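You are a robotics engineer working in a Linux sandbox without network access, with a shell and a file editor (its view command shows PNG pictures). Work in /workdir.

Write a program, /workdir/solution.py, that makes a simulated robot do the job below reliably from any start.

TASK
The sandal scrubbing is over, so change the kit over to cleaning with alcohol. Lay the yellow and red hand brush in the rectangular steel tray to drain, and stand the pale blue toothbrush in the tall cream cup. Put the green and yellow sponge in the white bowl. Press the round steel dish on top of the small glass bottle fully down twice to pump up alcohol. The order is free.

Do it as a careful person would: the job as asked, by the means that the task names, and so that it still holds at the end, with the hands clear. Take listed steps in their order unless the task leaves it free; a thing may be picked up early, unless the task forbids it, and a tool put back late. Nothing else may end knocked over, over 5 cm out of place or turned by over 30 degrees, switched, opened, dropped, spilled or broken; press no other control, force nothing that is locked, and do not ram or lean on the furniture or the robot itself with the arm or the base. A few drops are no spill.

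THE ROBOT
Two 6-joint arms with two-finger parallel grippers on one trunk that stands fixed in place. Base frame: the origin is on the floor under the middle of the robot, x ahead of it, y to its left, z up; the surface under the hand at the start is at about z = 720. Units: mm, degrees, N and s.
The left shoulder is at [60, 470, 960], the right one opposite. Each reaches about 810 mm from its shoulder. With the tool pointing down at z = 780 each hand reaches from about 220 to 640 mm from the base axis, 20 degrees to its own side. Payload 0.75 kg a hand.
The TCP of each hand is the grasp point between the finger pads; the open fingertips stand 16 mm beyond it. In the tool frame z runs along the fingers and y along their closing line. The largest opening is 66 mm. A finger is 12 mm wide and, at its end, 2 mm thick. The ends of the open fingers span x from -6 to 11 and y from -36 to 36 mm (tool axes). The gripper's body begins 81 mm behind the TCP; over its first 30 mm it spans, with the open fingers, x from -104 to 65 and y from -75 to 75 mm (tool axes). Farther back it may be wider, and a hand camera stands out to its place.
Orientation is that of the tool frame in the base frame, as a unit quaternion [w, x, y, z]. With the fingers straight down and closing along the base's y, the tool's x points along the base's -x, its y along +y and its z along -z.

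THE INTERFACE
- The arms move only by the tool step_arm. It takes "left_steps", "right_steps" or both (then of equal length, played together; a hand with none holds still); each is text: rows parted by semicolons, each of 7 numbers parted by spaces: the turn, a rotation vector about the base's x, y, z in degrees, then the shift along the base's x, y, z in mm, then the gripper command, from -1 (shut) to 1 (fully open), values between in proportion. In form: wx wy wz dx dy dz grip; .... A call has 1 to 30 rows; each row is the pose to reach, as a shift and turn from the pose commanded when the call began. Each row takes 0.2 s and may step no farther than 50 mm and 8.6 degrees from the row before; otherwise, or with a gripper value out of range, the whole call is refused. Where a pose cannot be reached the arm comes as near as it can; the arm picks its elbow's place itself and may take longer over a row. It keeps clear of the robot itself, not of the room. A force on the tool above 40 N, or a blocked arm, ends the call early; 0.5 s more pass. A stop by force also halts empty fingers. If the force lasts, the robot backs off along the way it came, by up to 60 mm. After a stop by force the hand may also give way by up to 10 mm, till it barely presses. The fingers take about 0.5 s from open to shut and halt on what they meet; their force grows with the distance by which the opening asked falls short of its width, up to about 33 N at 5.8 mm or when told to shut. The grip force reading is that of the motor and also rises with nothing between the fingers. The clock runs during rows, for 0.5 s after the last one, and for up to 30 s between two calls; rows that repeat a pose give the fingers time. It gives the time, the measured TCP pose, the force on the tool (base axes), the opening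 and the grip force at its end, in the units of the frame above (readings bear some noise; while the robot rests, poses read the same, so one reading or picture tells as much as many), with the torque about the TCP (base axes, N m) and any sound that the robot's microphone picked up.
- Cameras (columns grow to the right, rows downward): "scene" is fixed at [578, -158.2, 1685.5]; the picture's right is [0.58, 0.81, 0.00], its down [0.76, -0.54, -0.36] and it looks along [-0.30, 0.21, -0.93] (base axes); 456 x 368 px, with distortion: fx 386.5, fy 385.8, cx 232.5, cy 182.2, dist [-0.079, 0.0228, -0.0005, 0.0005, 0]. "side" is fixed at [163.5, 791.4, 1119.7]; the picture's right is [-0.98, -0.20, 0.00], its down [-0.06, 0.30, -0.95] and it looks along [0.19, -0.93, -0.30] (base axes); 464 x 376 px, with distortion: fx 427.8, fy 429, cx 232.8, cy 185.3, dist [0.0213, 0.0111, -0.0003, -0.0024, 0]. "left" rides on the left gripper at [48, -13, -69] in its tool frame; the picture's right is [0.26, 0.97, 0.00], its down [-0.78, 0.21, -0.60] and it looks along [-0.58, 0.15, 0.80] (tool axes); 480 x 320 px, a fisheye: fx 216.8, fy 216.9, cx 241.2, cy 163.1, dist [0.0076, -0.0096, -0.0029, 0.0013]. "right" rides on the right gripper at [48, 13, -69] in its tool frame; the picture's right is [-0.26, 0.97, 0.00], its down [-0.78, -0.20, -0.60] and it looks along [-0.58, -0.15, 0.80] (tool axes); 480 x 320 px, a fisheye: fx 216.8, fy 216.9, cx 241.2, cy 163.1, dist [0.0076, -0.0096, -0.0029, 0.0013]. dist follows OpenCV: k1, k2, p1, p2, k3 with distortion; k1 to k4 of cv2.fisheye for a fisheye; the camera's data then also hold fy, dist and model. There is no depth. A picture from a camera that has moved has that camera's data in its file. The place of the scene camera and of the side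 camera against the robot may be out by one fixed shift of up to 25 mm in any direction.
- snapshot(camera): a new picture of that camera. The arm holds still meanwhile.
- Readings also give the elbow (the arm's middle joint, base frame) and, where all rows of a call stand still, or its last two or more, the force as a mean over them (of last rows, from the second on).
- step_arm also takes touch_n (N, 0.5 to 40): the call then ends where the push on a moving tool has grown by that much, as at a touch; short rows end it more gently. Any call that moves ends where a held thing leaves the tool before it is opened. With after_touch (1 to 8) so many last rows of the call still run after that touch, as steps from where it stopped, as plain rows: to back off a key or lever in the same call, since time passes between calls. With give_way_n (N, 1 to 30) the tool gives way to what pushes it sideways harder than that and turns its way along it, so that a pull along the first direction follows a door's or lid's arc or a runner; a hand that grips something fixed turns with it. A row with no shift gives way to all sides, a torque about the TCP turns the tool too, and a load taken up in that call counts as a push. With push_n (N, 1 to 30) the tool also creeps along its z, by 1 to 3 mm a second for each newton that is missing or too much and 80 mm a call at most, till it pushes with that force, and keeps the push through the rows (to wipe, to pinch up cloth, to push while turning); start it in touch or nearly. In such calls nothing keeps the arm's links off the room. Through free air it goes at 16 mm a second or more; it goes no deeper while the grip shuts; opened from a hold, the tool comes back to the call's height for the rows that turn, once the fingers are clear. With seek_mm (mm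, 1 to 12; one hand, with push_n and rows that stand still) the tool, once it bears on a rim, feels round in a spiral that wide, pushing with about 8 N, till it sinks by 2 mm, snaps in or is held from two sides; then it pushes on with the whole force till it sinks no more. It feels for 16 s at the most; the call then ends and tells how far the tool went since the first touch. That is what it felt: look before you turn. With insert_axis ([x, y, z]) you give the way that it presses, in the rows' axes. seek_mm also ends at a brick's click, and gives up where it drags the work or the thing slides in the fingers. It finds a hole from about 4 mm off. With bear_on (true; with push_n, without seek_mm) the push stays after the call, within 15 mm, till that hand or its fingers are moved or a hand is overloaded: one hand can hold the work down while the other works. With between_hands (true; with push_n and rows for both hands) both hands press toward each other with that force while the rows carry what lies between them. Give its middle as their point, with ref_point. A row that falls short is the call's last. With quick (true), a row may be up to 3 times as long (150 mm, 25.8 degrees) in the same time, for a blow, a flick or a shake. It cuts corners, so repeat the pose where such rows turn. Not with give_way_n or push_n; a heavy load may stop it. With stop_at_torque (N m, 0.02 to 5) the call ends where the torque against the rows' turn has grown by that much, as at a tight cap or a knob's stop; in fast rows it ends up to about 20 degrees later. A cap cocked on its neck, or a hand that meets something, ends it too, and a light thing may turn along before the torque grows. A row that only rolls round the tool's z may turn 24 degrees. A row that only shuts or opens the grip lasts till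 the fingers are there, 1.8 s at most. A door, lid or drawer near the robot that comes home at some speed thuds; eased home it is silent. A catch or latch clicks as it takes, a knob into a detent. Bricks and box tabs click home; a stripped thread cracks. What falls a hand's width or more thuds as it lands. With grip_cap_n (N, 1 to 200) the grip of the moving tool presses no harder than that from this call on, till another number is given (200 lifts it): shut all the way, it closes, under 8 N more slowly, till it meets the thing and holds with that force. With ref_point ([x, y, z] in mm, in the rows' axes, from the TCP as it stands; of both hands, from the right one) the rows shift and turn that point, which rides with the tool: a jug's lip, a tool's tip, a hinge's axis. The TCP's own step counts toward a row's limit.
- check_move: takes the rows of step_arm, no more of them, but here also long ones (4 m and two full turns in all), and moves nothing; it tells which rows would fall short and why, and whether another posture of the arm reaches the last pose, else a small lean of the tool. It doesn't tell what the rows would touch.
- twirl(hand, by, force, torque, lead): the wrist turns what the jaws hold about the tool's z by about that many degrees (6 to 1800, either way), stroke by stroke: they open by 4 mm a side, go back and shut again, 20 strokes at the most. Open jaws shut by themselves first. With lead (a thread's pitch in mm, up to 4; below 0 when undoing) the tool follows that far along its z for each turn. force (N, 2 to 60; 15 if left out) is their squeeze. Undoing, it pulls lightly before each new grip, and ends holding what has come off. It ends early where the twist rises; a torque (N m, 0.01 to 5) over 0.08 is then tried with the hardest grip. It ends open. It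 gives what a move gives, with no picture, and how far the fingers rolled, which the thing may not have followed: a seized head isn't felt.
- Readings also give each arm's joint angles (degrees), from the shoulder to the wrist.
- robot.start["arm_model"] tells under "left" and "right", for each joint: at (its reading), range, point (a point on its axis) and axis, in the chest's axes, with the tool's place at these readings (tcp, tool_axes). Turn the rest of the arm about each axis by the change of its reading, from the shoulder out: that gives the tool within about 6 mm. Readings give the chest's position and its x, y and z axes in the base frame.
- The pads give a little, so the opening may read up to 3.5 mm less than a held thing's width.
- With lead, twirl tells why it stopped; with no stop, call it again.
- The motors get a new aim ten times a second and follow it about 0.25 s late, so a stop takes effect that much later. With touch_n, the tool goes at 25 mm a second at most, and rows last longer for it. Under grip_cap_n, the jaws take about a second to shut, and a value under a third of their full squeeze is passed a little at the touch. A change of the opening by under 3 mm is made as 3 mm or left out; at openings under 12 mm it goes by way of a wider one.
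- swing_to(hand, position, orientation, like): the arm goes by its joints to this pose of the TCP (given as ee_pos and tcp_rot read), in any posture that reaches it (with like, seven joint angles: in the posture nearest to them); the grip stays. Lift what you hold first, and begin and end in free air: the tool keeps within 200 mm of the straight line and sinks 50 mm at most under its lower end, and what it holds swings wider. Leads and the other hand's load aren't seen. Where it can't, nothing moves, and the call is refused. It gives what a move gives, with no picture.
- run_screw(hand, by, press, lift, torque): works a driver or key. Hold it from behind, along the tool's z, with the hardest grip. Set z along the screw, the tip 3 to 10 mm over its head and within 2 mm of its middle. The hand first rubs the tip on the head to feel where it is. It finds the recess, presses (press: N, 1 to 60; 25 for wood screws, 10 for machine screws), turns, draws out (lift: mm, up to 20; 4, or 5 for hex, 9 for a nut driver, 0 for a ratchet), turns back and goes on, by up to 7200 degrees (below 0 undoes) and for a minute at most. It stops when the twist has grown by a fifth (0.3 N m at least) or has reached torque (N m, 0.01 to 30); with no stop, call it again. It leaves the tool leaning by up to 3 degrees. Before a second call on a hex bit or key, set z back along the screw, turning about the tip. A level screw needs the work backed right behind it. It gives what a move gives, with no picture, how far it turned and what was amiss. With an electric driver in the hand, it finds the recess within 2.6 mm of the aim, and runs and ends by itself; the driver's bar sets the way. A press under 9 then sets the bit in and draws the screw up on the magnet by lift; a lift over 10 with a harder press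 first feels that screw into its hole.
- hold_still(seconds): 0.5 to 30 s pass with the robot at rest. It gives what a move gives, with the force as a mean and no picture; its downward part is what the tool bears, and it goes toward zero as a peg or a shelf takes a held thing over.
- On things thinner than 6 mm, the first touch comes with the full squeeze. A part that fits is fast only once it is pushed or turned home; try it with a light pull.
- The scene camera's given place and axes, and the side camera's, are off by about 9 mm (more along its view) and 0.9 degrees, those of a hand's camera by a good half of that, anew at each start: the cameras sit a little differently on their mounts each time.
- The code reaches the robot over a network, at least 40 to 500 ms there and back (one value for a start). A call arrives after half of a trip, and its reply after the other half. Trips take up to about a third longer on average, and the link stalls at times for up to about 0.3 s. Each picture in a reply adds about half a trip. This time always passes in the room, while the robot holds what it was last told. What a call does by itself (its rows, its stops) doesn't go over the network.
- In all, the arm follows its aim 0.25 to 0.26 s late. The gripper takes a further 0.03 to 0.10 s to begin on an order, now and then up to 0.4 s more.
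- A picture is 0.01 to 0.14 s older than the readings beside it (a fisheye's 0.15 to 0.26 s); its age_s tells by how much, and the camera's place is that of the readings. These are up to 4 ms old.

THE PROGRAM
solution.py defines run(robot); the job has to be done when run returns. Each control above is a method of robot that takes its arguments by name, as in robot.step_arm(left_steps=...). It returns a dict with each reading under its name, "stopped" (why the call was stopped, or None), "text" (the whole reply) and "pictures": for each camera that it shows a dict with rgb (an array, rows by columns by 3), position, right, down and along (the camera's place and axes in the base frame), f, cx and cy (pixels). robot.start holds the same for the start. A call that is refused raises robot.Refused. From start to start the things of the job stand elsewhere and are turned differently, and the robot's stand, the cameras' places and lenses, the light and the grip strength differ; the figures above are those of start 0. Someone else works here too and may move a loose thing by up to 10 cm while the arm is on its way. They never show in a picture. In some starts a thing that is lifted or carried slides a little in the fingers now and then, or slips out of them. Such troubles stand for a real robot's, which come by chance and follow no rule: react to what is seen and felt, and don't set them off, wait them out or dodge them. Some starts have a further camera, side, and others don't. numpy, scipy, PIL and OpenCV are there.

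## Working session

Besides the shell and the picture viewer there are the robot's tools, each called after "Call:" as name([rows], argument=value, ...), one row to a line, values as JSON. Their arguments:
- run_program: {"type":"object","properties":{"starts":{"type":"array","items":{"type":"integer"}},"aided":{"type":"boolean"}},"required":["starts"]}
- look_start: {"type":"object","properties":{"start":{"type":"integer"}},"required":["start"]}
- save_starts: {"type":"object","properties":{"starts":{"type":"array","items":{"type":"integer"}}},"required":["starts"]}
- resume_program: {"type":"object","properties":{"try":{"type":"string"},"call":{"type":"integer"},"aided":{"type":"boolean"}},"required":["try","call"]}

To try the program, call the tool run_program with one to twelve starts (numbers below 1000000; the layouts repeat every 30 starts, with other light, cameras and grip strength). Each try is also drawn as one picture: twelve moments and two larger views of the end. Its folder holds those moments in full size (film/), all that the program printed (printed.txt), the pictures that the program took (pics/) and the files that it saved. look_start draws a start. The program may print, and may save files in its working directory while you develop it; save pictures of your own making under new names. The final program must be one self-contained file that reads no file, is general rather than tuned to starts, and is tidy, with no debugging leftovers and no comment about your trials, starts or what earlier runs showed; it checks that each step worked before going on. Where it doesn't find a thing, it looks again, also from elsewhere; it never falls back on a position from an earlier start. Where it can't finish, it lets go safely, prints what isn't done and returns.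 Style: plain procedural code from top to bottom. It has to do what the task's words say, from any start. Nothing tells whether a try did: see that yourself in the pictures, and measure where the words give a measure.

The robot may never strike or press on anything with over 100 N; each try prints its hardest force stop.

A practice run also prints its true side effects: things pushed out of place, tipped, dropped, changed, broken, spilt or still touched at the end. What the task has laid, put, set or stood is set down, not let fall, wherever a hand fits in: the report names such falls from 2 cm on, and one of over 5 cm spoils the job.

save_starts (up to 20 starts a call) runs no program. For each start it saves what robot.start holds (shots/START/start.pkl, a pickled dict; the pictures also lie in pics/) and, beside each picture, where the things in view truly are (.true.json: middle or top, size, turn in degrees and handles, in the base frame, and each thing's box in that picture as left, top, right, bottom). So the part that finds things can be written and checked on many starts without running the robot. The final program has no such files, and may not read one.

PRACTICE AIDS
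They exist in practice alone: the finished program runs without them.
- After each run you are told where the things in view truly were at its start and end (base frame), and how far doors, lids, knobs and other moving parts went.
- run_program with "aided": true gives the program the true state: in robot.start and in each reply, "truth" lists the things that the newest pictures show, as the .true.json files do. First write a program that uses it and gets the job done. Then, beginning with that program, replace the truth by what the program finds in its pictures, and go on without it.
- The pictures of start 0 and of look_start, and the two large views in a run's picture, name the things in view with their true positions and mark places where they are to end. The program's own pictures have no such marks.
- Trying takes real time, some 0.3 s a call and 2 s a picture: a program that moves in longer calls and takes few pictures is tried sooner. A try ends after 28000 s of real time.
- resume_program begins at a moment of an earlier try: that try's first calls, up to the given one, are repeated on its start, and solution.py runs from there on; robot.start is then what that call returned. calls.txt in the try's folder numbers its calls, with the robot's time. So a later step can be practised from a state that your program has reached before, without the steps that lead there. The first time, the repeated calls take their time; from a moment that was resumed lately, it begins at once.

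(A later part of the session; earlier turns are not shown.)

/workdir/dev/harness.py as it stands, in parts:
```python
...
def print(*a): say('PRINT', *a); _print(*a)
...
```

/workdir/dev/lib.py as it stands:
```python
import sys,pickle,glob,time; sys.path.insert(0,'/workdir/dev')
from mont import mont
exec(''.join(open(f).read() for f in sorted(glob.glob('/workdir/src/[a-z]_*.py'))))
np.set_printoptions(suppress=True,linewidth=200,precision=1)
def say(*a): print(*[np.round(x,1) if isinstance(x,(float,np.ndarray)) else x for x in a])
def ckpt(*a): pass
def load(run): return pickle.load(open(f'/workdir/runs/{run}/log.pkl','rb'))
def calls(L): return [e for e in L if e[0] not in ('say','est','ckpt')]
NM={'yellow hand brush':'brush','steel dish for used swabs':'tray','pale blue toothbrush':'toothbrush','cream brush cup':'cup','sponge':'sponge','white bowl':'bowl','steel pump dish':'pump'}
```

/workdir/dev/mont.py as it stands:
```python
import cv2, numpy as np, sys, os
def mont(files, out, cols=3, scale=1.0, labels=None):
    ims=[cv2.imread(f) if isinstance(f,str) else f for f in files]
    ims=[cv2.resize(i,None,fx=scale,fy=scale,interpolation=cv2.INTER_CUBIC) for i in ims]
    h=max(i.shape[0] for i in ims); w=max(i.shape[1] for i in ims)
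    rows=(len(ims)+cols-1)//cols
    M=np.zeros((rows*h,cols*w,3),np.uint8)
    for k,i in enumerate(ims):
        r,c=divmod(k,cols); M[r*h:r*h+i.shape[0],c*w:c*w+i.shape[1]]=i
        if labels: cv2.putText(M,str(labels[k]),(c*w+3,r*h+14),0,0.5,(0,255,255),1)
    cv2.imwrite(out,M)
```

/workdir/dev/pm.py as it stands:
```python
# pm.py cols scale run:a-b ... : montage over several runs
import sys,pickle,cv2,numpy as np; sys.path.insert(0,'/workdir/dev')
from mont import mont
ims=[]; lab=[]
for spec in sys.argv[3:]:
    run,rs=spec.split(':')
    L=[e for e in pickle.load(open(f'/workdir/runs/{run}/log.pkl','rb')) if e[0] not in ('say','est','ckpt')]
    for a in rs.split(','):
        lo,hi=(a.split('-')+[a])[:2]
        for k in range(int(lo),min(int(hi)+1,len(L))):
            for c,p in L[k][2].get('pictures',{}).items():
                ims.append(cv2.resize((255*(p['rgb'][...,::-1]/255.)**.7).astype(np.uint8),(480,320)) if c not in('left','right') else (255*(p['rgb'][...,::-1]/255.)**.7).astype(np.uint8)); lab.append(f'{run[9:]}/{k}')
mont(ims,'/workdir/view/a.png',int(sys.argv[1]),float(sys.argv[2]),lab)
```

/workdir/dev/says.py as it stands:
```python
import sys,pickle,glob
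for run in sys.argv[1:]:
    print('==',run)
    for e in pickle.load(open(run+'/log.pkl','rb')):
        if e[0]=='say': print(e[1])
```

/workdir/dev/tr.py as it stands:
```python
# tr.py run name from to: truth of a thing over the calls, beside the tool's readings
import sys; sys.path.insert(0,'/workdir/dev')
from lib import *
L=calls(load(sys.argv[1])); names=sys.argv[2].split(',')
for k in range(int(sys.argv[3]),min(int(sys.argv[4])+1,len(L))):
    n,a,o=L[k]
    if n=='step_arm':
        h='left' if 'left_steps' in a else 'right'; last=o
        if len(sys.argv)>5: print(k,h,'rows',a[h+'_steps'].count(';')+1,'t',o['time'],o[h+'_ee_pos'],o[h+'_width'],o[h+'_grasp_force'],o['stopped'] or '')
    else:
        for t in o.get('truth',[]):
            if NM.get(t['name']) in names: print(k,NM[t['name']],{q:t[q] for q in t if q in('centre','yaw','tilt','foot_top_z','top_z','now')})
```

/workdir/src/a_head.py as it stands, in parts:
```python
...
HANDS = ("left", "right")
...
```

```bash
cd /workdir && python3 dev/says.py runs/016_start18 | head -70; python3 dev/tr.py 016_start18 sponge,bowl 17 95 v | cut -c1-220
```

```text
== runs/016_start18
[8] JUMP bowl [ 11.  -10.1   0.6]
[17] CKPT sponge
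[17] plan sponge right 12.3 [-33.  -18.   14.5] [  14.6   -2.2 -133.9]
[20] sponge 110 True off [  0.2   1.8 108.7] 65.9
[22] sponge 60 True off [-0.2 -0.5 60.6] 65.9
[24] sponge 36 True off [-0.2 -0.  37.5] 65.9
[28] sponge 0 True off [0.7 0.3 0.5] 65.9
[29] width 12.5 13.8
[30] width 13.2 11.0
[30] rest 1.5 [ 0.  17.5 41. ] [ 27.4  27.4 -86.9]
[34] STOPPED stopped in row 1 (right hand): the force on the tool passed its limit at 40 N (the readings are from after the stop); the commanded pose is now the measured one
[35] STOPPED stopped in row 4 (right hand): the arm was blocked; the commanded pose is now the measured one
[39] STOPPED stopped in row 4 (right hand): the arm was blocked; the commanded pose is now the measured one
[40] STOPPED stopped in row 4 (right hand): the arm was blocked; the commanded pose is now the measured one
[41] vantage [140.5  -6.1  96.2] {'bowl'}
[43] STOPPED stopped in row 4 (right hand): the arm was blocked; the commanded pose is now the measured one
[45] STOPPED stopped in row 4 (right hand): the force on the tool passed its limit at 40 N (the readings are from after the stop); the commanded pose is now the measured one
[47] STOPPED stopped in row 5 (right hand): the force on the tool passed its limit at 40 N (the readings are from after the stop); the commanded pose is now the measured one
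[47] PRINT the right arm was stopped on its way
[47] rest 1.5 [ 0.  17.5 41. ] [ 27.4  27.4 -86.9]
[49] STOPPED stopped in row 6 (right hand): the arm was blocked; the commanded pose is now the measured one
[50] STOPPED stopped in row 3 (right hand): the arm was blocked; the commanded pose is now the measured one
[51] STOPPED stopped in row 5 (right hand): the force on the tool passed its limit at 40 N (the readings are from after the stop); the commanded pose is now the measured one
[52] STOPPED stopped in row 3 (right hand): the arm was blocked; the commanded pose is now the measured one
[53] vantage [ 86.3 -16.6  95.3] set()
[55] STOPPED stopped in row 4 (right hand): the force on the tool passed its limit at 40 N (the readings are from after the stop); the commanded pose is now the measured one
[58] STOPPED stopped in row 3 (right hand): the arm was blocked; the commanded pose is now the measured one
[59] STOPPED stopped in row 3 (right hand): the force on the tool passed its limit at 40 N (the readings are from after the stop); the commanded pose is now the measured one
[60] STOPPED stopped in row 3 (right hand): the arm was blocked; the commanded pose is now the measured one
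[61] STOPPED stopped in row 4 (right hand): the arm was blocked; the commanded pose is now the measured one
[62] STOPPED stopped in row 3 (right hand): the arm was blocked; the commanded pose is now the measured one
[64] STOPPED stopped in row 2 (right hand): the force on the tool passed its limit at 40 N (the readings are from after the stop); the commanded pose is now the measured one
[65] STOPPED stopped in row 4 (right hand): the force on the tool passed its limit at 40 N (the readings are from after the stop); the commanded pose is now the measured one
[66] STOPPED stopped in row 4 (right hand): the force on the tool passed its limit at 40 N (the readings are from after the stop); the commanded pose is now the measured one
[66] PRINT the right arm was stopped on its way
[66] rest 1.5 [ 0.  17.5 41. ] [ 27.4  27.4 -86.9]
[68] STOPPED stopped in row 10 (right hand): the arm was blocked; the commanded pose is now the measured one
[69] STOPPED stopped in row 1 (right hand): the force on the tool passed its limit at 40 N (the readings are from after the stop); the commanded pose is now the measured one
[72] vantage [163.2   7.6 167.2] {'cup', 'bowl', 'toothbrush'}
[73] STOPPED stopped in row 3 (right hand): the force on the tool passed its limit at 40 N (the readings are from after the stop); the commanded pose is now the measured one
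[74] STOPPED stopped in row 4 (right hand): the force on the tool passed its limit at 40 N (the readings are from after the stop); the commanded pose is now the measured one
[75] STOPPED stopped in row 4 (right hand): the force on the tool passed its limit at 40 N (the readings are from after the stop); the commanded pose is now the measured one
[75] PRINT the right arm was stopped on its way
[75] rest 1.5 [ 0.  17.5 41. ] [ 27.4  27.4 -86.9]
[77] STOPPED stopped in row 5 (right hand): the arm was blocked; the commanded pose is now the measured one
[81] vantage [150.8   3.2 106.2] {'bowl'}
[85] bowl 74 False off [-2.9 11.6 75.8] 11.3
[88] bowl 29.5 False off [-1.6  5.2 29.2] 11.2
[92] bowl 0 True off [ 0.6 -0.9  1.3] 11.2
[98] cover sponge [0.0, 0.0, 0.047]
[98] CKPT pump
[102] pump 110 True off [ -1.   -1.4 110.4] 0.0
[104] pump 55 True off [-1.4 -0.6 55.3] 0.0
[106] pump 25 True off [ 0.2 -0.1 24.7] 0.0
[109] pump 8 True off [0.8 0.1 8.5] 0.0
[110] 0 tip [ 0.3 -0.1 -0. ] F [2.6 1.1 8.7]
[111] 6 tip [ 0.4 -0.1 -1.7] F [ 2.8  1.7 12.4]
[112] 12 tip [-0.2 -0.2 -3.3] F [ 1.   1.2 16.9]
[113] 16 tip [ 0.3 -0.2 -5.2] F [-1.5 -0.7 19.5]
[114] 20 tip [ 0.1 -0.4 -6. ] F [ 5.4  4.  24.3]
[115] 24 tip [ 0.2 -0.5 -6.1] F [ 5.9  3.6 31.4]
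[116] STOPPED stopped in row 4 (right hand): the force on the tool passed its limit at 40 N (the readings are from after the stop); the commanded pose is now the measured one
[116] 27 tip [ 0.5 -1.1 -3.4] F [ 8.4  4.5 37.1]
[117] sunk 6.1
[120] pump 25 True off [-1.3 -1.  25.3] 0.0
[123] pump 8 True off [1.1 0.  7.7] 0.0
[124] 0 tip [-0.2  0.1  0.3] F [2.3 1.9 5.3]
[125] 6 tip [-0.4 -0.  -1.1] F [ 4.8  1.6 11.7]
[126] 12 tip [-0.6 -0.1 -3.5] F [ 3.   0.7 14.9]
17 sponge {'centre': [284.0, -93.0, 736.0], 'top_z': 752.0}
17 bowl {'centre': [432.0, -112.0, 750.0], 'yaw': -164.0, 'tilt': 0, 'foot_top_z': [720.0, 779.0]}
18 right rows 8 t 39.6 [320.4, -124.8, 863.0] 65.9 0.0 
19 right rows 4 t 41.0 [322.2, -121.9, 857.9] 65.9 0.1 
20 sponge {'centre': [284.0, -93.0, 736.0], 'top_z': 752.0}
20 bowl {'centre': [432.0, -112.0, 750.0], 'yaw': -164.0, 'tilt': 0, 'foot_top_z': [720.0, 779.0]}
21 right rows 5 t 43.2 [323.6, -120.4, 809.9] 65.9 0.1 
22 sponge {'centre': [284.0, -93.0, 736.0], 'top_z': 752.0}
22 bowl {'centre': [432.0, -112.0, 750.0], 'yaw': -164.0, 'tilt': 0, 'foot_top_z': [720.0, 779.0]}
23 right rows 4 t 45.3 [323.2, -120.3, 787.2] 65.9 0.0 
24 sponge {'centre': [284.0, -93.0, 736.0], 'top_z': 752.0}
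24 bowl {'centre': [432.0, -112.0, 750.0], 'yaw': -164.0, 'tilt': 0, 'foot_top_z': [720.0, 779.0]}
25 right rows 5 t 47.3 [323.3, -119.9, 752.0] 65.9 0.1 
26 right rows 4 t 48.8 [323.6, -120.4, 749.9] 65.9 0.0 
27 right rows 4 t 50.2 [322.0, -119.7, 749.7] 65.9 0.1 
28 sponge {'centre': [284.0, -93.0, 736.0], 'top_z': 752.0}
28 bowl {'centre': [432.0, -112.0, 750.0], 'yaw': -164.0, 'tilt': 0, 'foot_top_z': [720.0, 779.0]}
29 right rows 16 t 54.4 [322.0, -119.2, 749.7] 12.5 13.8 
30 right rows 9 t 56.8 [324.3, -118.9, 872.8] 13.2 11.0 
31 sponge {'centre': [296.0, -92.0, 838.0], 'top_z': 882.0}
31 bowl {'centre': [432.0, -112.0, 750.0], 'yaw': -164.0, 'tilt': 0, 'foot_top_z': [720.0, 779.0]}
32 right rows 28 t 62.2 [533.3, -71.6, 915.5] 12.2 12.9 
33 right rows 7 t 64.4 [559.5, -85.3, 937.0] 12.2 13.5 
34 right rows 4 t 65.2 [555.5, -87.6, 924.6] 12.2 12.3 stopped in row 1 (right hand): the force on the tool passed its limit at 40 N (the readings are from after the stop); the commanded pose is now the measured one
35 right rows 4 t 68.2 [537.3, -98.6, 893.2] 12.2 12.7 stopped in row 4 (right hand): the arm was blocked; the commanded pose is now the measured one
36 right rows 5 t 69.9 [555.7, -87.0, 902.8] 12.2 12.7 
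37 right rows 4 t 71.3 [560.9, -82.7, 935.4] 12.2 12.2 
38 right rows 4 t 72.8 [560.6, -82.9, 934.9] 12.2 13.0 
39 right rows 4 t 74.1 [553.3, -87.6, 914.2] 12.2 12.6 stopped in row 4 (right hand): the arm was blocked; the commanded pose is now the measured one
40 right rows 4 t 75.6 [547.8, -91.3, 902.5] 12.2 12.6 stopped in row 4 (right hand): the arm was blocked; the commanded pose is now the measured one
41 sponge {'centre': [557.0, -95.0, 854.0], 'top_z': 907.0}
41 bowl {'centre': [432.0, -112.0, 750.0], 'yaw': -164.0, 'tilt': 0, 'foot_top_z': [720.0, 779.0]}
42 right rows 5 t 77.0 [551.3, -89.4, 923.9] 12.2 12.3 
43 right rows 14 t 78.4 [520.7, -84.7, 901.9] 12.2 12.4 stopped in row 4 (right hand): the arm was blocked; the commanded pose is now the measured one
44 right rows 5 t 79.5 [526.8, -80.2, 919.5] 12.2 12.4 
45 right rows 14 t 80.8 [504.2, -78.6, 904.7] 12.2 12.6 stopped in row 4 (right hand): the force on the tool passed its limit at 40 N (the readings are from after the stop); the commanded pose is now the measured one
46 right rows 5 t 81.6 [506.0, -77.4, 897.2] 12.2 12.3 
47 right rows 14 t 83.1 [483.9, -63.9, 910.7] 12.2 12.7 stopped in row 5 (right hand): the force on the tool passed its limit at 40 N (the readings are from after the stop); the commanded pose is now the measured one
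48 sponge {'centre': [487.0, -70.0, 864.0], 'top_z': 917.0}
48 bowl {'centre': [432.0, -112.0, 750.0], 'yaw': -164.0, 'tilt': 0, 'foot_top_z': [720.0, 779.0]}
49 right rows 8 t 85.1 [514.8, -79.1, 905.1] 12.2 12.8 stopped in row 6 (right hand): the arm was blocked; the commanded pose is now the measured one
50 right rows 6 t 86.3 [505.7, -88.9, 900.9] 12.2 12.8 stopped in row 3 (right hand): the arm was blocked; the commanded pose is now the measured one
51 right rows 7 t 88.6 [506.0, -95.1, 913.8] 11.3 13.0 stopped in row 5 (right hand): the force on the tool passed its limit at 40 N (the readings are from after the stop); the commanded pose is now the measured one
52 right rows 7 t 89.8 [495.0, -102.0, 902.8] 11.3 13.6 stopped in row 3 (right hand): the arm was blocked; the commanded pose is now the measured one
53 sponge {'centre': [478.0, -122.0, 857.0], 'top_z': 909.0}
53 bowl {'centre': [432.0, -112.0, 750.0], 'yaw': -164.0, 'tilt': 0, 'foot_top_z': [720.0, 779.0]}
54 right rows 5 t 92.6 [483.1, -110.9, 910.0] 11.3 13.8 
55 right rows 14 t 93.9 [470.0, -102.5, 908.4] 11.3 13.1 stopped in row 4 (right hand): the force on the tool passed its limit at 40 N (the readings are from after the stop); the commanded pose is now the measured one
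56 right rows 4 t 95.3 [464.0, -106.1, 916.5] 11.3 13.2 
57 right rows 14 t 96.2 [464.0, -106.2, 916.5] 11.3 13.0 
58 right rows 9 t 97.4 [456.9, -99.0, 910.5] 11.3 13.0 stopped in row 3 (right hand): the arm was blocked; the commanded pose is now the measured one
59 right rows 8 t 98.6 [445.5, -95.9, 913.4] 11.3 13.3 stopped in row 3 (right hand): the force on the tool passed its limit at 40 N (the readings are from after the stop); the commanded pose is now the measured one
60 right rows 10 t 99.8 [436.1, -91.7, 912.6] 11.3 12.8 stopped in row 3 (right hand): the arm was blocked; the commanded pose is now the measured one
61 right rows 10 t 101.1 [428.0, -87.6, 912.4] 11.3 12.5 stopped in row 4 (right hand): the arm was blocked; the commanded pose is now the measured one
62 right rows 10 t 102.4 [417.9, -90.5, 915.2] 11.3 13.8 stopped in row 3 (right hand): the arm was blocked; the commanded pose is now the measured one
63 right rows 15 t 103.7 [422.8, -78.4, 915.5] 11.3 13.4 
64 right rows 9 t 104.7 [417.4, -81.8, 916.4] 11.3 13.3 stopped in row 2 (right hand): the force on the tool passed its limit at 40 N (the readings are from after the stop); the commanded pose is now the measured one
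65 right rows 10 t 106.1 [409.9, -82.5, 917.5] 11.3 13.6 stopped in row 4 (right hand): the force on the tool passed its limit at 40 N (the readings are from after the stop); the commanded pose is now the measured one
66 right rows 11 t 107.4 [407.3, -77.8, 909.1] 11.3 13.0 stopped in row 4 (right hand): the force on the tool passed its limit at 40 N (the readings are from after the stop); the commanded pose is now the measured one
67 sponge {'centre': [399.0, -93.0, 861.0], 'top_z': 910.0}
67 bowl {'centre': [432.0, -112.0, 750.0], 'yaw': -164.0, 'tilt': 0, 'foot_top_z': [720.0, 779.0]}
68 right rows 11 t 110.5 [537.8, -98.0, 905.8] 11.3 13.0 stopped in row 10 (right hand): the arm was blocked; the commanded pose is now the measured one
69 right rows 6 t 111.2 [530.4, -102.3, 898.6] 11.3 13.2 stopped in row 1 (right hand): the force on the tool passed its limit at 40 N (the readings are from after the stop); the commanded pose is now the measured one
70 right rows 6 t 113.0 [553.8, -88.7, 900.3] 11.3 13.3 
71 right rows 4 t 114.5 [570.7, -77.6, 970.1] 11.3 12.4 
72 sponge {'centre': [592.0, -73.0, 929.0], 'top_z': 980.0}
72 bowl {'centre': [432.0, -112.0, 750.0], 'yaw': -164.0, 'tilt': 0, 'foot_top_z': [720.0, 779.0]}
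73 right rows 14 t 116.2 [550.5, -74.2, 943.6] 11.3 12.7 stopped in row 3 (right hand): the force on the tool passed its limit at 40 N (the readings are from after the stop); the commanded pose is now the measured one
74 right rows 14 t 117.6 [534.8, -59.9, 942.1] 11.3 13.0 stopped in row 4 (right hand): the force on the tool passed its limit at 40 N (the readings are from after the stop); the commanded pose is now the measured one
75 right rows 14 t 118.9 [512.8, -61.3, 910.6] 11.3 13.1 stopped in row 4 (right hand): the force on the tool passed its limit at 40 N (the readings are from after the stop); the commanded pose is now the measured one
76 sponge {'centre': [519.0, -66.0, 855.0], 'top_z': 909.0}
76 bowl {'centre': [432.0, -112.0, 750.0], 'yaw': -164.0, 'tilt': 0, 'foot_top_z': [720.0, 779.0]}
77 right rows 5 t 121.2 [547.5, -91.1, 903.4] 11.3 13.4 stopped in row 5 (right hand): the arm was blocked; the commanded pose is now the measured one
78 right rows 5 t 122.8 [567.9, -78.4, 933.0] 11.3 13.0 
79 right rows 4 t 124.2 [553.1, -87.1, 899.9] 11.3 13.1 
80 right rows 4 t 125.7 [556.0, -83.9, 910.6] 11.3 12.8 
81 sponge {'centre': [577.0, -81.0, 881.0], 'top_z': 934.0}
81 bowl {'centre': [432.0, -112.0, 750.0], 'yaw': -164.0, 'tilt': 0, 'foot_top_z': [720.0, 779.0]}
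82 right rows 13 t 129.3 [406.3, -71.4, 924.4] 11.3 12.7 
83 right rows 4 t 130.8 [404.0, -71.3, 916.9] 11.3 12.8 
84 right rows 5 t 132.4 [402.6, -73.0, 880.6] 11.3 12.8 
85 sponge {'centre': [416.0, -74.0, 835.0], 'top_z': 888.0}
85 bowl {'centre': [432.0, -112.0, 750.0], 'yaw': -164.0, 'tilt': 0, 'foot_top_z': [720.0, 779.0]}
86 right rows 5 t 134.3 [404.1, -77.5, 837.5] 11.2 12.8 
87 right rows 4 t 135.8 [404.4, -78.2, 834.9] 11.2 13.1 
88 sponge {'centre': [422.0, -82.0, 792.0], 'top_z': 842.0}
88 bowl {'centre': [432.0, -112.0, 750.0], 'yaw': -164.0, 'tilt': 0, 'foot_top_z': [720.0, 779.0]}
89 right rows 5 t 137.7 [405.7, -82.0, 809.2] 11.2 12.5 
90 right rows 4 t 139.2 [405.6, -82.8, 807.0] 11.2 13.1 
91 right rows 4 t 140.6 [406.0, -82.8, 806.5] 11.2 12.9 
92 sponge {'centre': [428.0, -88.0, 768.0], 'top_z': 814.0}
92 bowl {'centre': [429.0, -110.0, 750.0], 'yaw': -171.0, 'tilt': 0, 'foot_top_z': [720.0, 780.0]}
93 right rows 7 t 143.1 [406.1, -82.6, 806.6] 65.9 0.1 
94 right rows 9 t 145.7 [405.3, -99.9, 848.1] 65.9 0.1 
95 sponge {'centre': [427.0, -92.0, 771.0], 'top_z': 819.0}
95 bowl {'centre': [429.0, -110.0, 750.0], 'yaw': -171.0, 'tilt': 0, 'foot_top_z': [720.0, 779.0]}
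```

```bash
cd /workdir && python3 - <<'EOF'
import sys; sys.path.insert(0,'/workdir/dev')
from lib import *
C=calls(load('016_start18'))
for k in list(range(30,52))+list(range(62,84)):
    n,a,o=C[k]
    if n=='step_arm': print(k,np.array(o['right_joint angles'])[[0,1,3,4,5,6]],o['right_ft_force'],o['right_moment'],(o['stopped'] or '')[:60], [l for l in o['text'].split('\n') if 'short' in l or 'row' in l and 'stopped' not in l][:1])
EOF
python3 dev/pm.py 3 1.2 016_start18:31,41,85,92,95,98
```

```text
30 [48.1 23.9 94.2 12.1 63.3 53.5] [-1.4, -0.2, -6.2] [0.27, -0.17, -0.08]  []
32 [ 34.4  63.7  13.9  18.   93.9 -82.6] [-7.6, -4.9, 1.1] [0.07, -0.28, -0.17]  ['right hand out of reach, approached as far as the arm can: row 22 (row 22: the arm is stretched; short by 5.0 mm and 3.0 degrees)']
33 [  31.6   66.4    5.    19.2   94.8 -106.7] [14.6, 10.1, 11.7] [0.13, -0.31, -0.11]  []
34 [  31.6   65.9    8.3   19.2   94.6 -106.9] [23.0, 14.8, 9.1] [0.12, -0.33, -0.15] stopped in row 1 (right hand): the force on the tool passed  []
35 [  31.8   67.    11.5   18.9   98.6 -105. ] [-4.3, -2.9, 2.2] [-0.12, 0.28, 0.09] stopped in row 4 (right hand): the arm was blocked; the comm []
36 [  31.9   65.8   12.5   18.5   92.1 -107.4] [-32.5, -19.8, -7.2] [0.16, -0.3, -0.17]  []
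37 [  31.9   63.4   11.6   18.8   91.1 -107.6] [-12.0, -7.4, 0.0] [0.08, -0.37, -0.1]  []
38 [  32.    63.5   11.3   18.4   91.3 -107.8] [-4.0, -3.9, 1.4] [0.19, -0.15, -0.01]  []
39 [  32.    65.1   11.7   18.4   93.4 -106.7] [-4.0, -2.9, 0.9] [-0.18, 0.15, 0.05] stopped in row 4 (right hand): the arm was blocked; the comm []
40 [  32.    65.8   12.3   18.5   94.7 -106.5] [-18.9, -10.9, 4.4] [0.06, -0.29, -0.08] stopped in row 4 (right hand): the arm was blocked; the comm []
42 [  32.    64.7   10.5   18.4   94.9 -106.3] [3.9, 1.5, -6.1] [0.21, -0.11, -0.01]  ['right hand out of reach, approached as far as the arm can: row 2 (row 2: the arm is stretched; short by 21.0 mm and 2.0 degrees)']
43 [  34.    65.8   12.1   18.3   99.8 -102.8] [-16.0, -10.5, 7.9] [0.07, -0.31, -0.06] stopped in row 4 (right hand): the arm was blocked; the comm []
44 [  33.9   65.6    9.2   18.5   99.3 -102.8] [-2.6, -2.1, -7.5] [-0.18, 0.31, 0.15]  ['right hand out of reach, approached as far as the arm can: row 2 (row 2: the arm is stretched; short by 35.0 mm and 3.0 degrees)']
45 [  35.4   65.9   11.2   18.4  102.7 -100.6] [0.6, 1.7, 11.0] [0.1, -0.33, -0.08] stopped in row 4 (right hand): the force on the tool passed  []
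46 [  35.4   67.2   10.2   18.6  102.4 -100.7] [1.5, 2.6, -6.1] [-0.25, 0.26, 0.1]  ['right hand out of reach, approached as far as the arm can: row 1 (row 1: the arm is stretched; short by 12.0 mm and 1.0 degrees)']
47 [ 37.6  65.5  11.   18.9 104.4 -97.7] [2.6, 2.9, 3.0] [0.07, 0.05, 0.01] stopped in row 5 (right hand): the force on the tool passed  []
49 [  34.5   65.9   11.4   19.2  100.5 -102.3] [-1.9, -1.5, 6.7] [0.1, -0.31, -0.06] stopped in row 6 (right hand): the arm was blocked; the comm []
50 [  34.2   66.    12.1   19.5  103.8 -101.7] [-19.6, -13.2, 12.2] [0.06, -0.3, -0.09] stopped in row 3 (right hand): the arm was blocked; the comm []
51 [  33.8   65.1   11.3   19.3  105.6 -101.1] [1.1, 0.7, 3.2] [0.13, -0.31, -0.11] stopped in row 5 (right hand): the force on the tool passed  []
62 [ 39.9  66.3  11.3  21.6 123.2 -90.4] [-2.0, 2.0, 14.1] [0.01, -0.05, -0.03] stopped in row 3 (right hand): the arm was blocked; the comm []
63 [ 40.5  66.4  10.   21.1 120.3 -90.7] [3.2, 1.7, -6.5] [-0.18, 0.34, 0.09]  ['right hand out of reach, approached as far as the arm can: row 2 (row 2: the arm is stretched; short by 20.0 mm and 3.0 degrees)']
64 [ 40.6  66.2  10.9  21.4 121.7 -90.3] [2.0, 4.8, 4.2] [0.17, -0.29, -0.1] stopped in row 2 (right hand): the force on the tool passed  []
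65 [ 41.3  66.3  10.7  21.3 123.4 -89.5] [3.8, 8.5, 15.3] [0.12, -0.32, -0.14] stopped in row 4 (right hand): the force on the tool passed  []
66 [ 42.   67.9   8.9  20.8 123.5 -89.2] [-1.4, -1.6, 0.0] [-0.19, 0.14, 0.07] stopped in row 4 (right hand): the force on the tool passed  []
68 [  31.8   65.7   11.7   19.    98.7 -105.2] [-7.5, -5.2, 12.6] [0.09, -0.33, -0.08] stopped in row 10 (right hand): the arm was blocked; the com []
69 [  31.8   66.3   11.8   19.1  100.8 -104.7] [-10.3, -5.8, 4.4] [0.05, -0.31, -0.08] stopped in row 1 (right hand): the force on the tool passed  []
70 [  31.9   66.    12.3   18.3   92.8 -106.9] [-26.9, -18.1, -7.5] [0.09, 0.04, 0.05]  []
71 [  31.9   61.6    9.5   18.4   88.9 -108.5] [-0.4, 0.2, 0.7] [0.18, -0.29, -0.02]  []
73 [  33.2   62.7   11.2   18.1   92.3 -105.6] [1.4, 0.9, 3.2] [-0.03, -0.17, -0.07] stopped in row 3 (right hand): the force on the tool passed  []
74 [  35.2   63.8    9.    17.8   94.2 -103.3] [-3.2, -2.1, -7.5] [-0.31, 0.21, 0.02] stopped in row 4 (right hand): the force on the tool passed  []
75 [  36.4   65.5   11.    17.6   97.7 -101. ] [2.8, 2.4, 3.0] [0.13, -0.26, -0.13] stopped in row 4 (right hand): the force on the tool passed  []
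77 [  31.9   66.    11.7   18.7   95.2 -105.5] [-4.8, -2.8, 7.9] [-0.1, -0.07, -0.03] stopped in row 5 (right hand): the arm was blocked; the comm []
78 [  32.    64.6    9.8   18.2   89.5 -107.9] [-1.3, -1.8, -7.6] [-0.28, 0.28, 0.08]  []
79 [  32.1   61.2   22.2   18.3   87.2 -108.6] [25.7, 15.2, -0.6] [-0.2, 0.24, 0.07]  []
80 [  32.1   61.9   18.9   18.5   88.1 -108.1] [-10.7, -6.0, -3.5] [0.02, -0.24, -0.13]  []
82 [  43.2   26.7   81.2   18.3   57.9 -107.4] [12.5, 10.7, 0.5] [-0.29, 0.2, 0.13]  []
83 [  43.4   27.4   81.2   18.4   58.1 -106.8] [-2.6, -3.8, 1.8] [0.1, -0.21, -0.03]  []
```

View /workdir/view/a.png

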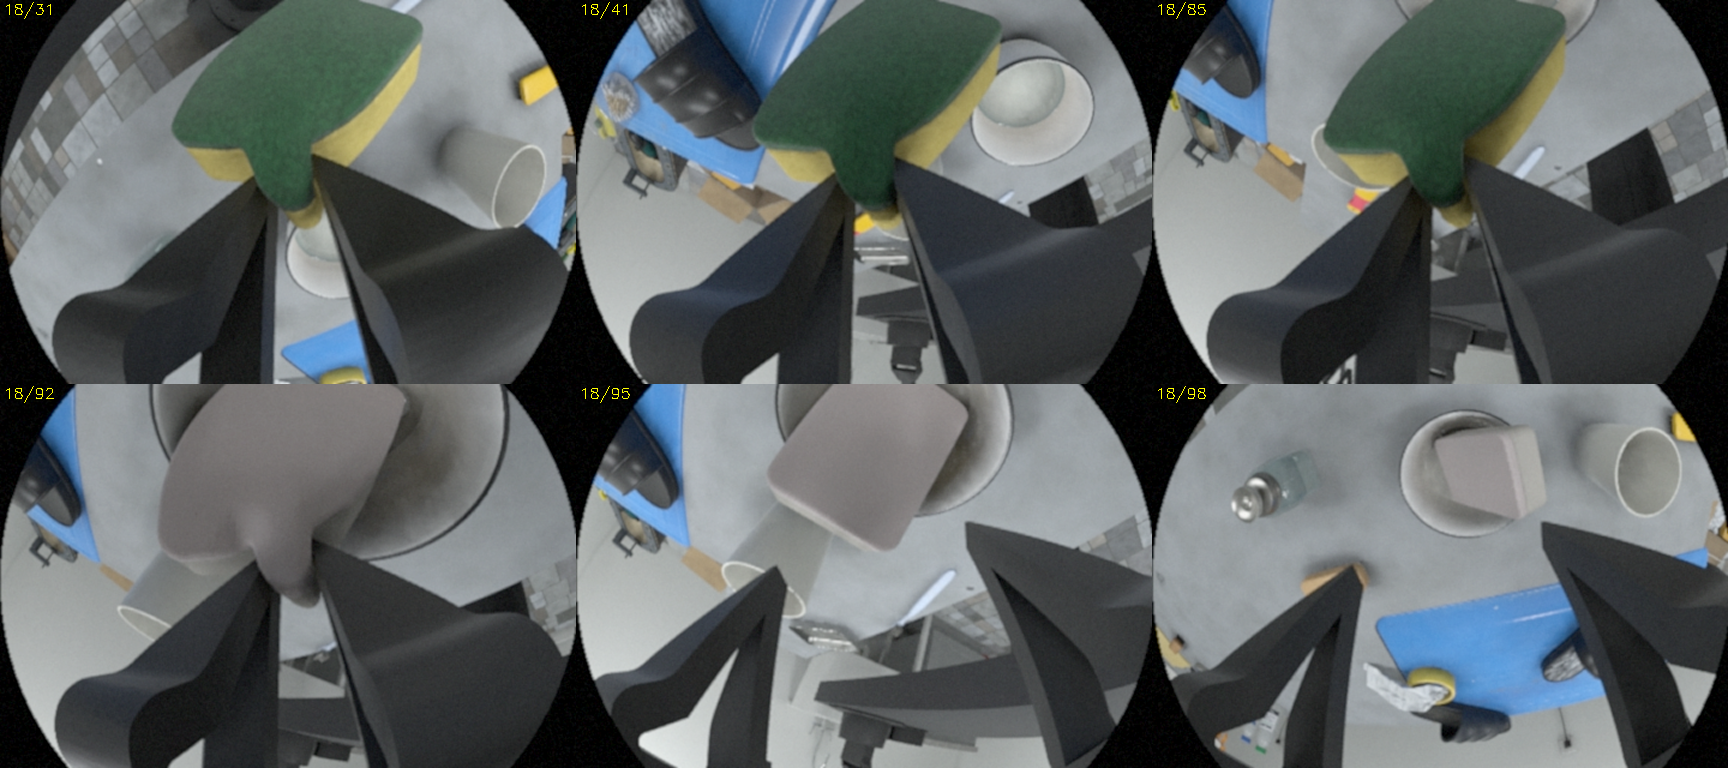

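```bash
cd /workdir && python3 - <<'EOF'
import sys,glob; sys.path.insert(0,'/workdir/dev')
from lib import *
for run in sorted(glob.glob('runs/01[456]*')):
    L=load(run[5:]); ph='survey'; out={}; k=0; notes=[]
    for e in L:
        if e[0]=='say' and 'CKPT' in e[1]: ph=e[1].split()[-1]
        if e[0] in('say','est','ckpt'): continue
        if e[0]=='step_arm':
            h='left' if 'left_steps' in e[1] else 'right'
            q=e[2][h+'_joint angles']; out[ph]=min(out.get(ph,(999,)),(q[3],k))
            n=[l for l in e[2]['text'].split('\n') if 'out of reach' in l or 'short by' in l]
            if n and '18' not in run[-2:]: notes.append((k,n[0][-90:]))
        k+=1
    print(run[5:],out,notes)
EOF
```

```text
014_start5 {'survey': (67.5, 16), 'sponge': (37.9, 32), 'pump': (62.1, 61), 'brush': (87.4, 114), 'toothbrush': (45.9, 137)} []
014_start6 {'survey': (67.1, 16), 'sponge': (59.3, 50), 'pump': (75.1, 61), 'brush': (76.2, 107), 'toothbrush': (64.2, 150)} []
014_start7 {'survey': (68.4, 9), 'sponge': (13.1, 37), 'pump': (51.9, 66), 'brush': (104.7, 116), 'toothbrush': (30.3, 194)} []
015_start10 {'survey': (66.8, 16), 'sponge': (51.8, 52), 'pump': (51.7, 54), 'brush': (100.6, 117), 'toothbrush': (49.6, 140)} []
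015_start11 {'survey': (66.9, 9), 'sponge': (49.6, 35), 'pump': (74.6, 51), 'brush': (79.2, 90), 'toothbrush': (118.4, 127)} []
015_start12 {'survey': (68.3, 16), 'sponge': (20.5, 37), 'pump': (53.2, 60), 'brush': (79.6, 131), 'toothbrush': (30.7, 212)} []
015_start13 {'survey': (67.6, 16), 'sponge': (47.3, 35), 'pump': (49.7, 51), 'brush': (60.1, 120), 'toothbrush': (32.6, 200)} []
015_start8 {'survey': (67.0, 16), 'sponge': (51.7, 48), 'pump': (51.9, 50), 'brush': (105.3, 87), 'toothbrush': (58.3, 121)} []
015_start9 {'survey': (67.6, 16), 'sponge': (37.0, 34), 'pump': (60.9, 54), 'brush': (107.4, 105), 'toothbrush': (45.5, 157)} []
016_start14 {'survey': (66.8, 16), 'sponge': (45.0, 51), 'pump': (45.2, 54), 'brush': (92.5, 100), 'toothbrush': (50.6, 154)} []
016_start15 {'survey': (67.7, 16), 'sponge': (69.8, 50), 'pump': (69.9, 52), 'brush': (63.2, 102), 'toothbrush': (42.2, 139)} []
016_start16 {'survey': (67.1, 16), 'sponge': (33.6, 32), 'pump': (66.8, 51), 'brush': (79.8, 109), 'toothbrush': (42.8, 149)} []
016_start17 {'survey': (67.7, 16), 'sponge': (33.3, 35), 'pump': (62.5, 53), 'brush': (107.0, 109), 'toothbrush': (52.7, 130)} []
016_start18 {'survey': (67.3, 16), 'sponge': (5.0, 33), 'pump': (62.5, 99), 'brush': (95.0, 151), 'toothbrush': (61.8, 222)} []
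016_start19 {'survey': (66.7, 9), 'sponge': (45.3, 32), 'pump': (49.1, 49), 'brush': (86.5, 102), 'toothbrush': (27.3, 163)} []
016_start30 {'survey': (67.9, 16), 'sponge': (50.7, 32), 'pump': (54.2, 52), 'brush': (52.1, 108), 'toothbrush': (49.4, 140)} []
016_start41 {'survey': (66.5, 16), 'sponge': (62.1, 32), 'pump': (71.7, 50), 'brush': (78.9, 94), 'toothbrush': (54.3, 140)} []
```

```bash
cd /workdir && cat > dev/heldpics.py <<'EOF'
# heldpics.py name runs...: first and last picture of each carry, overlaid (red = first, cyan = last)
import sys; sys.path.insert(0,'/workdir/dev')
from lib import *
name=sys.argv[1]; ims=[]; lab=[]
for run in sys.argv[2:]:
    L=pickle.load(open(run+'/log.pkl','rb')); P=[]; last=None
    for e in L:
        if e[0]=='snapshot': last=e[2]['pictures']
        if e[0]=='est' and e[1] in HANDS and e[2]['held'][e[1]]==name: P.append(last[e[1]]['rgb'])
    if len(P)>1:
        a,b=[(255*(p[...,::-1]/255.)**.7).astype(np.uint8) for p in (P[0],P[-1])]
        ims.append(cv2.addWeighted(a,.5,b,.5,0)); lab.append(run[9:])
mont(ims,'/workdir/view/a.png',4,0.95,lab)
EOF
python3 dev/heldpics.py brush runs/014* runs/015* runs/016*; cp view/a.png view/b.png; python3 dev/heldpics.py toothbrush runs/014* runs/015* runs/016*
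```

```text
(no output)
```

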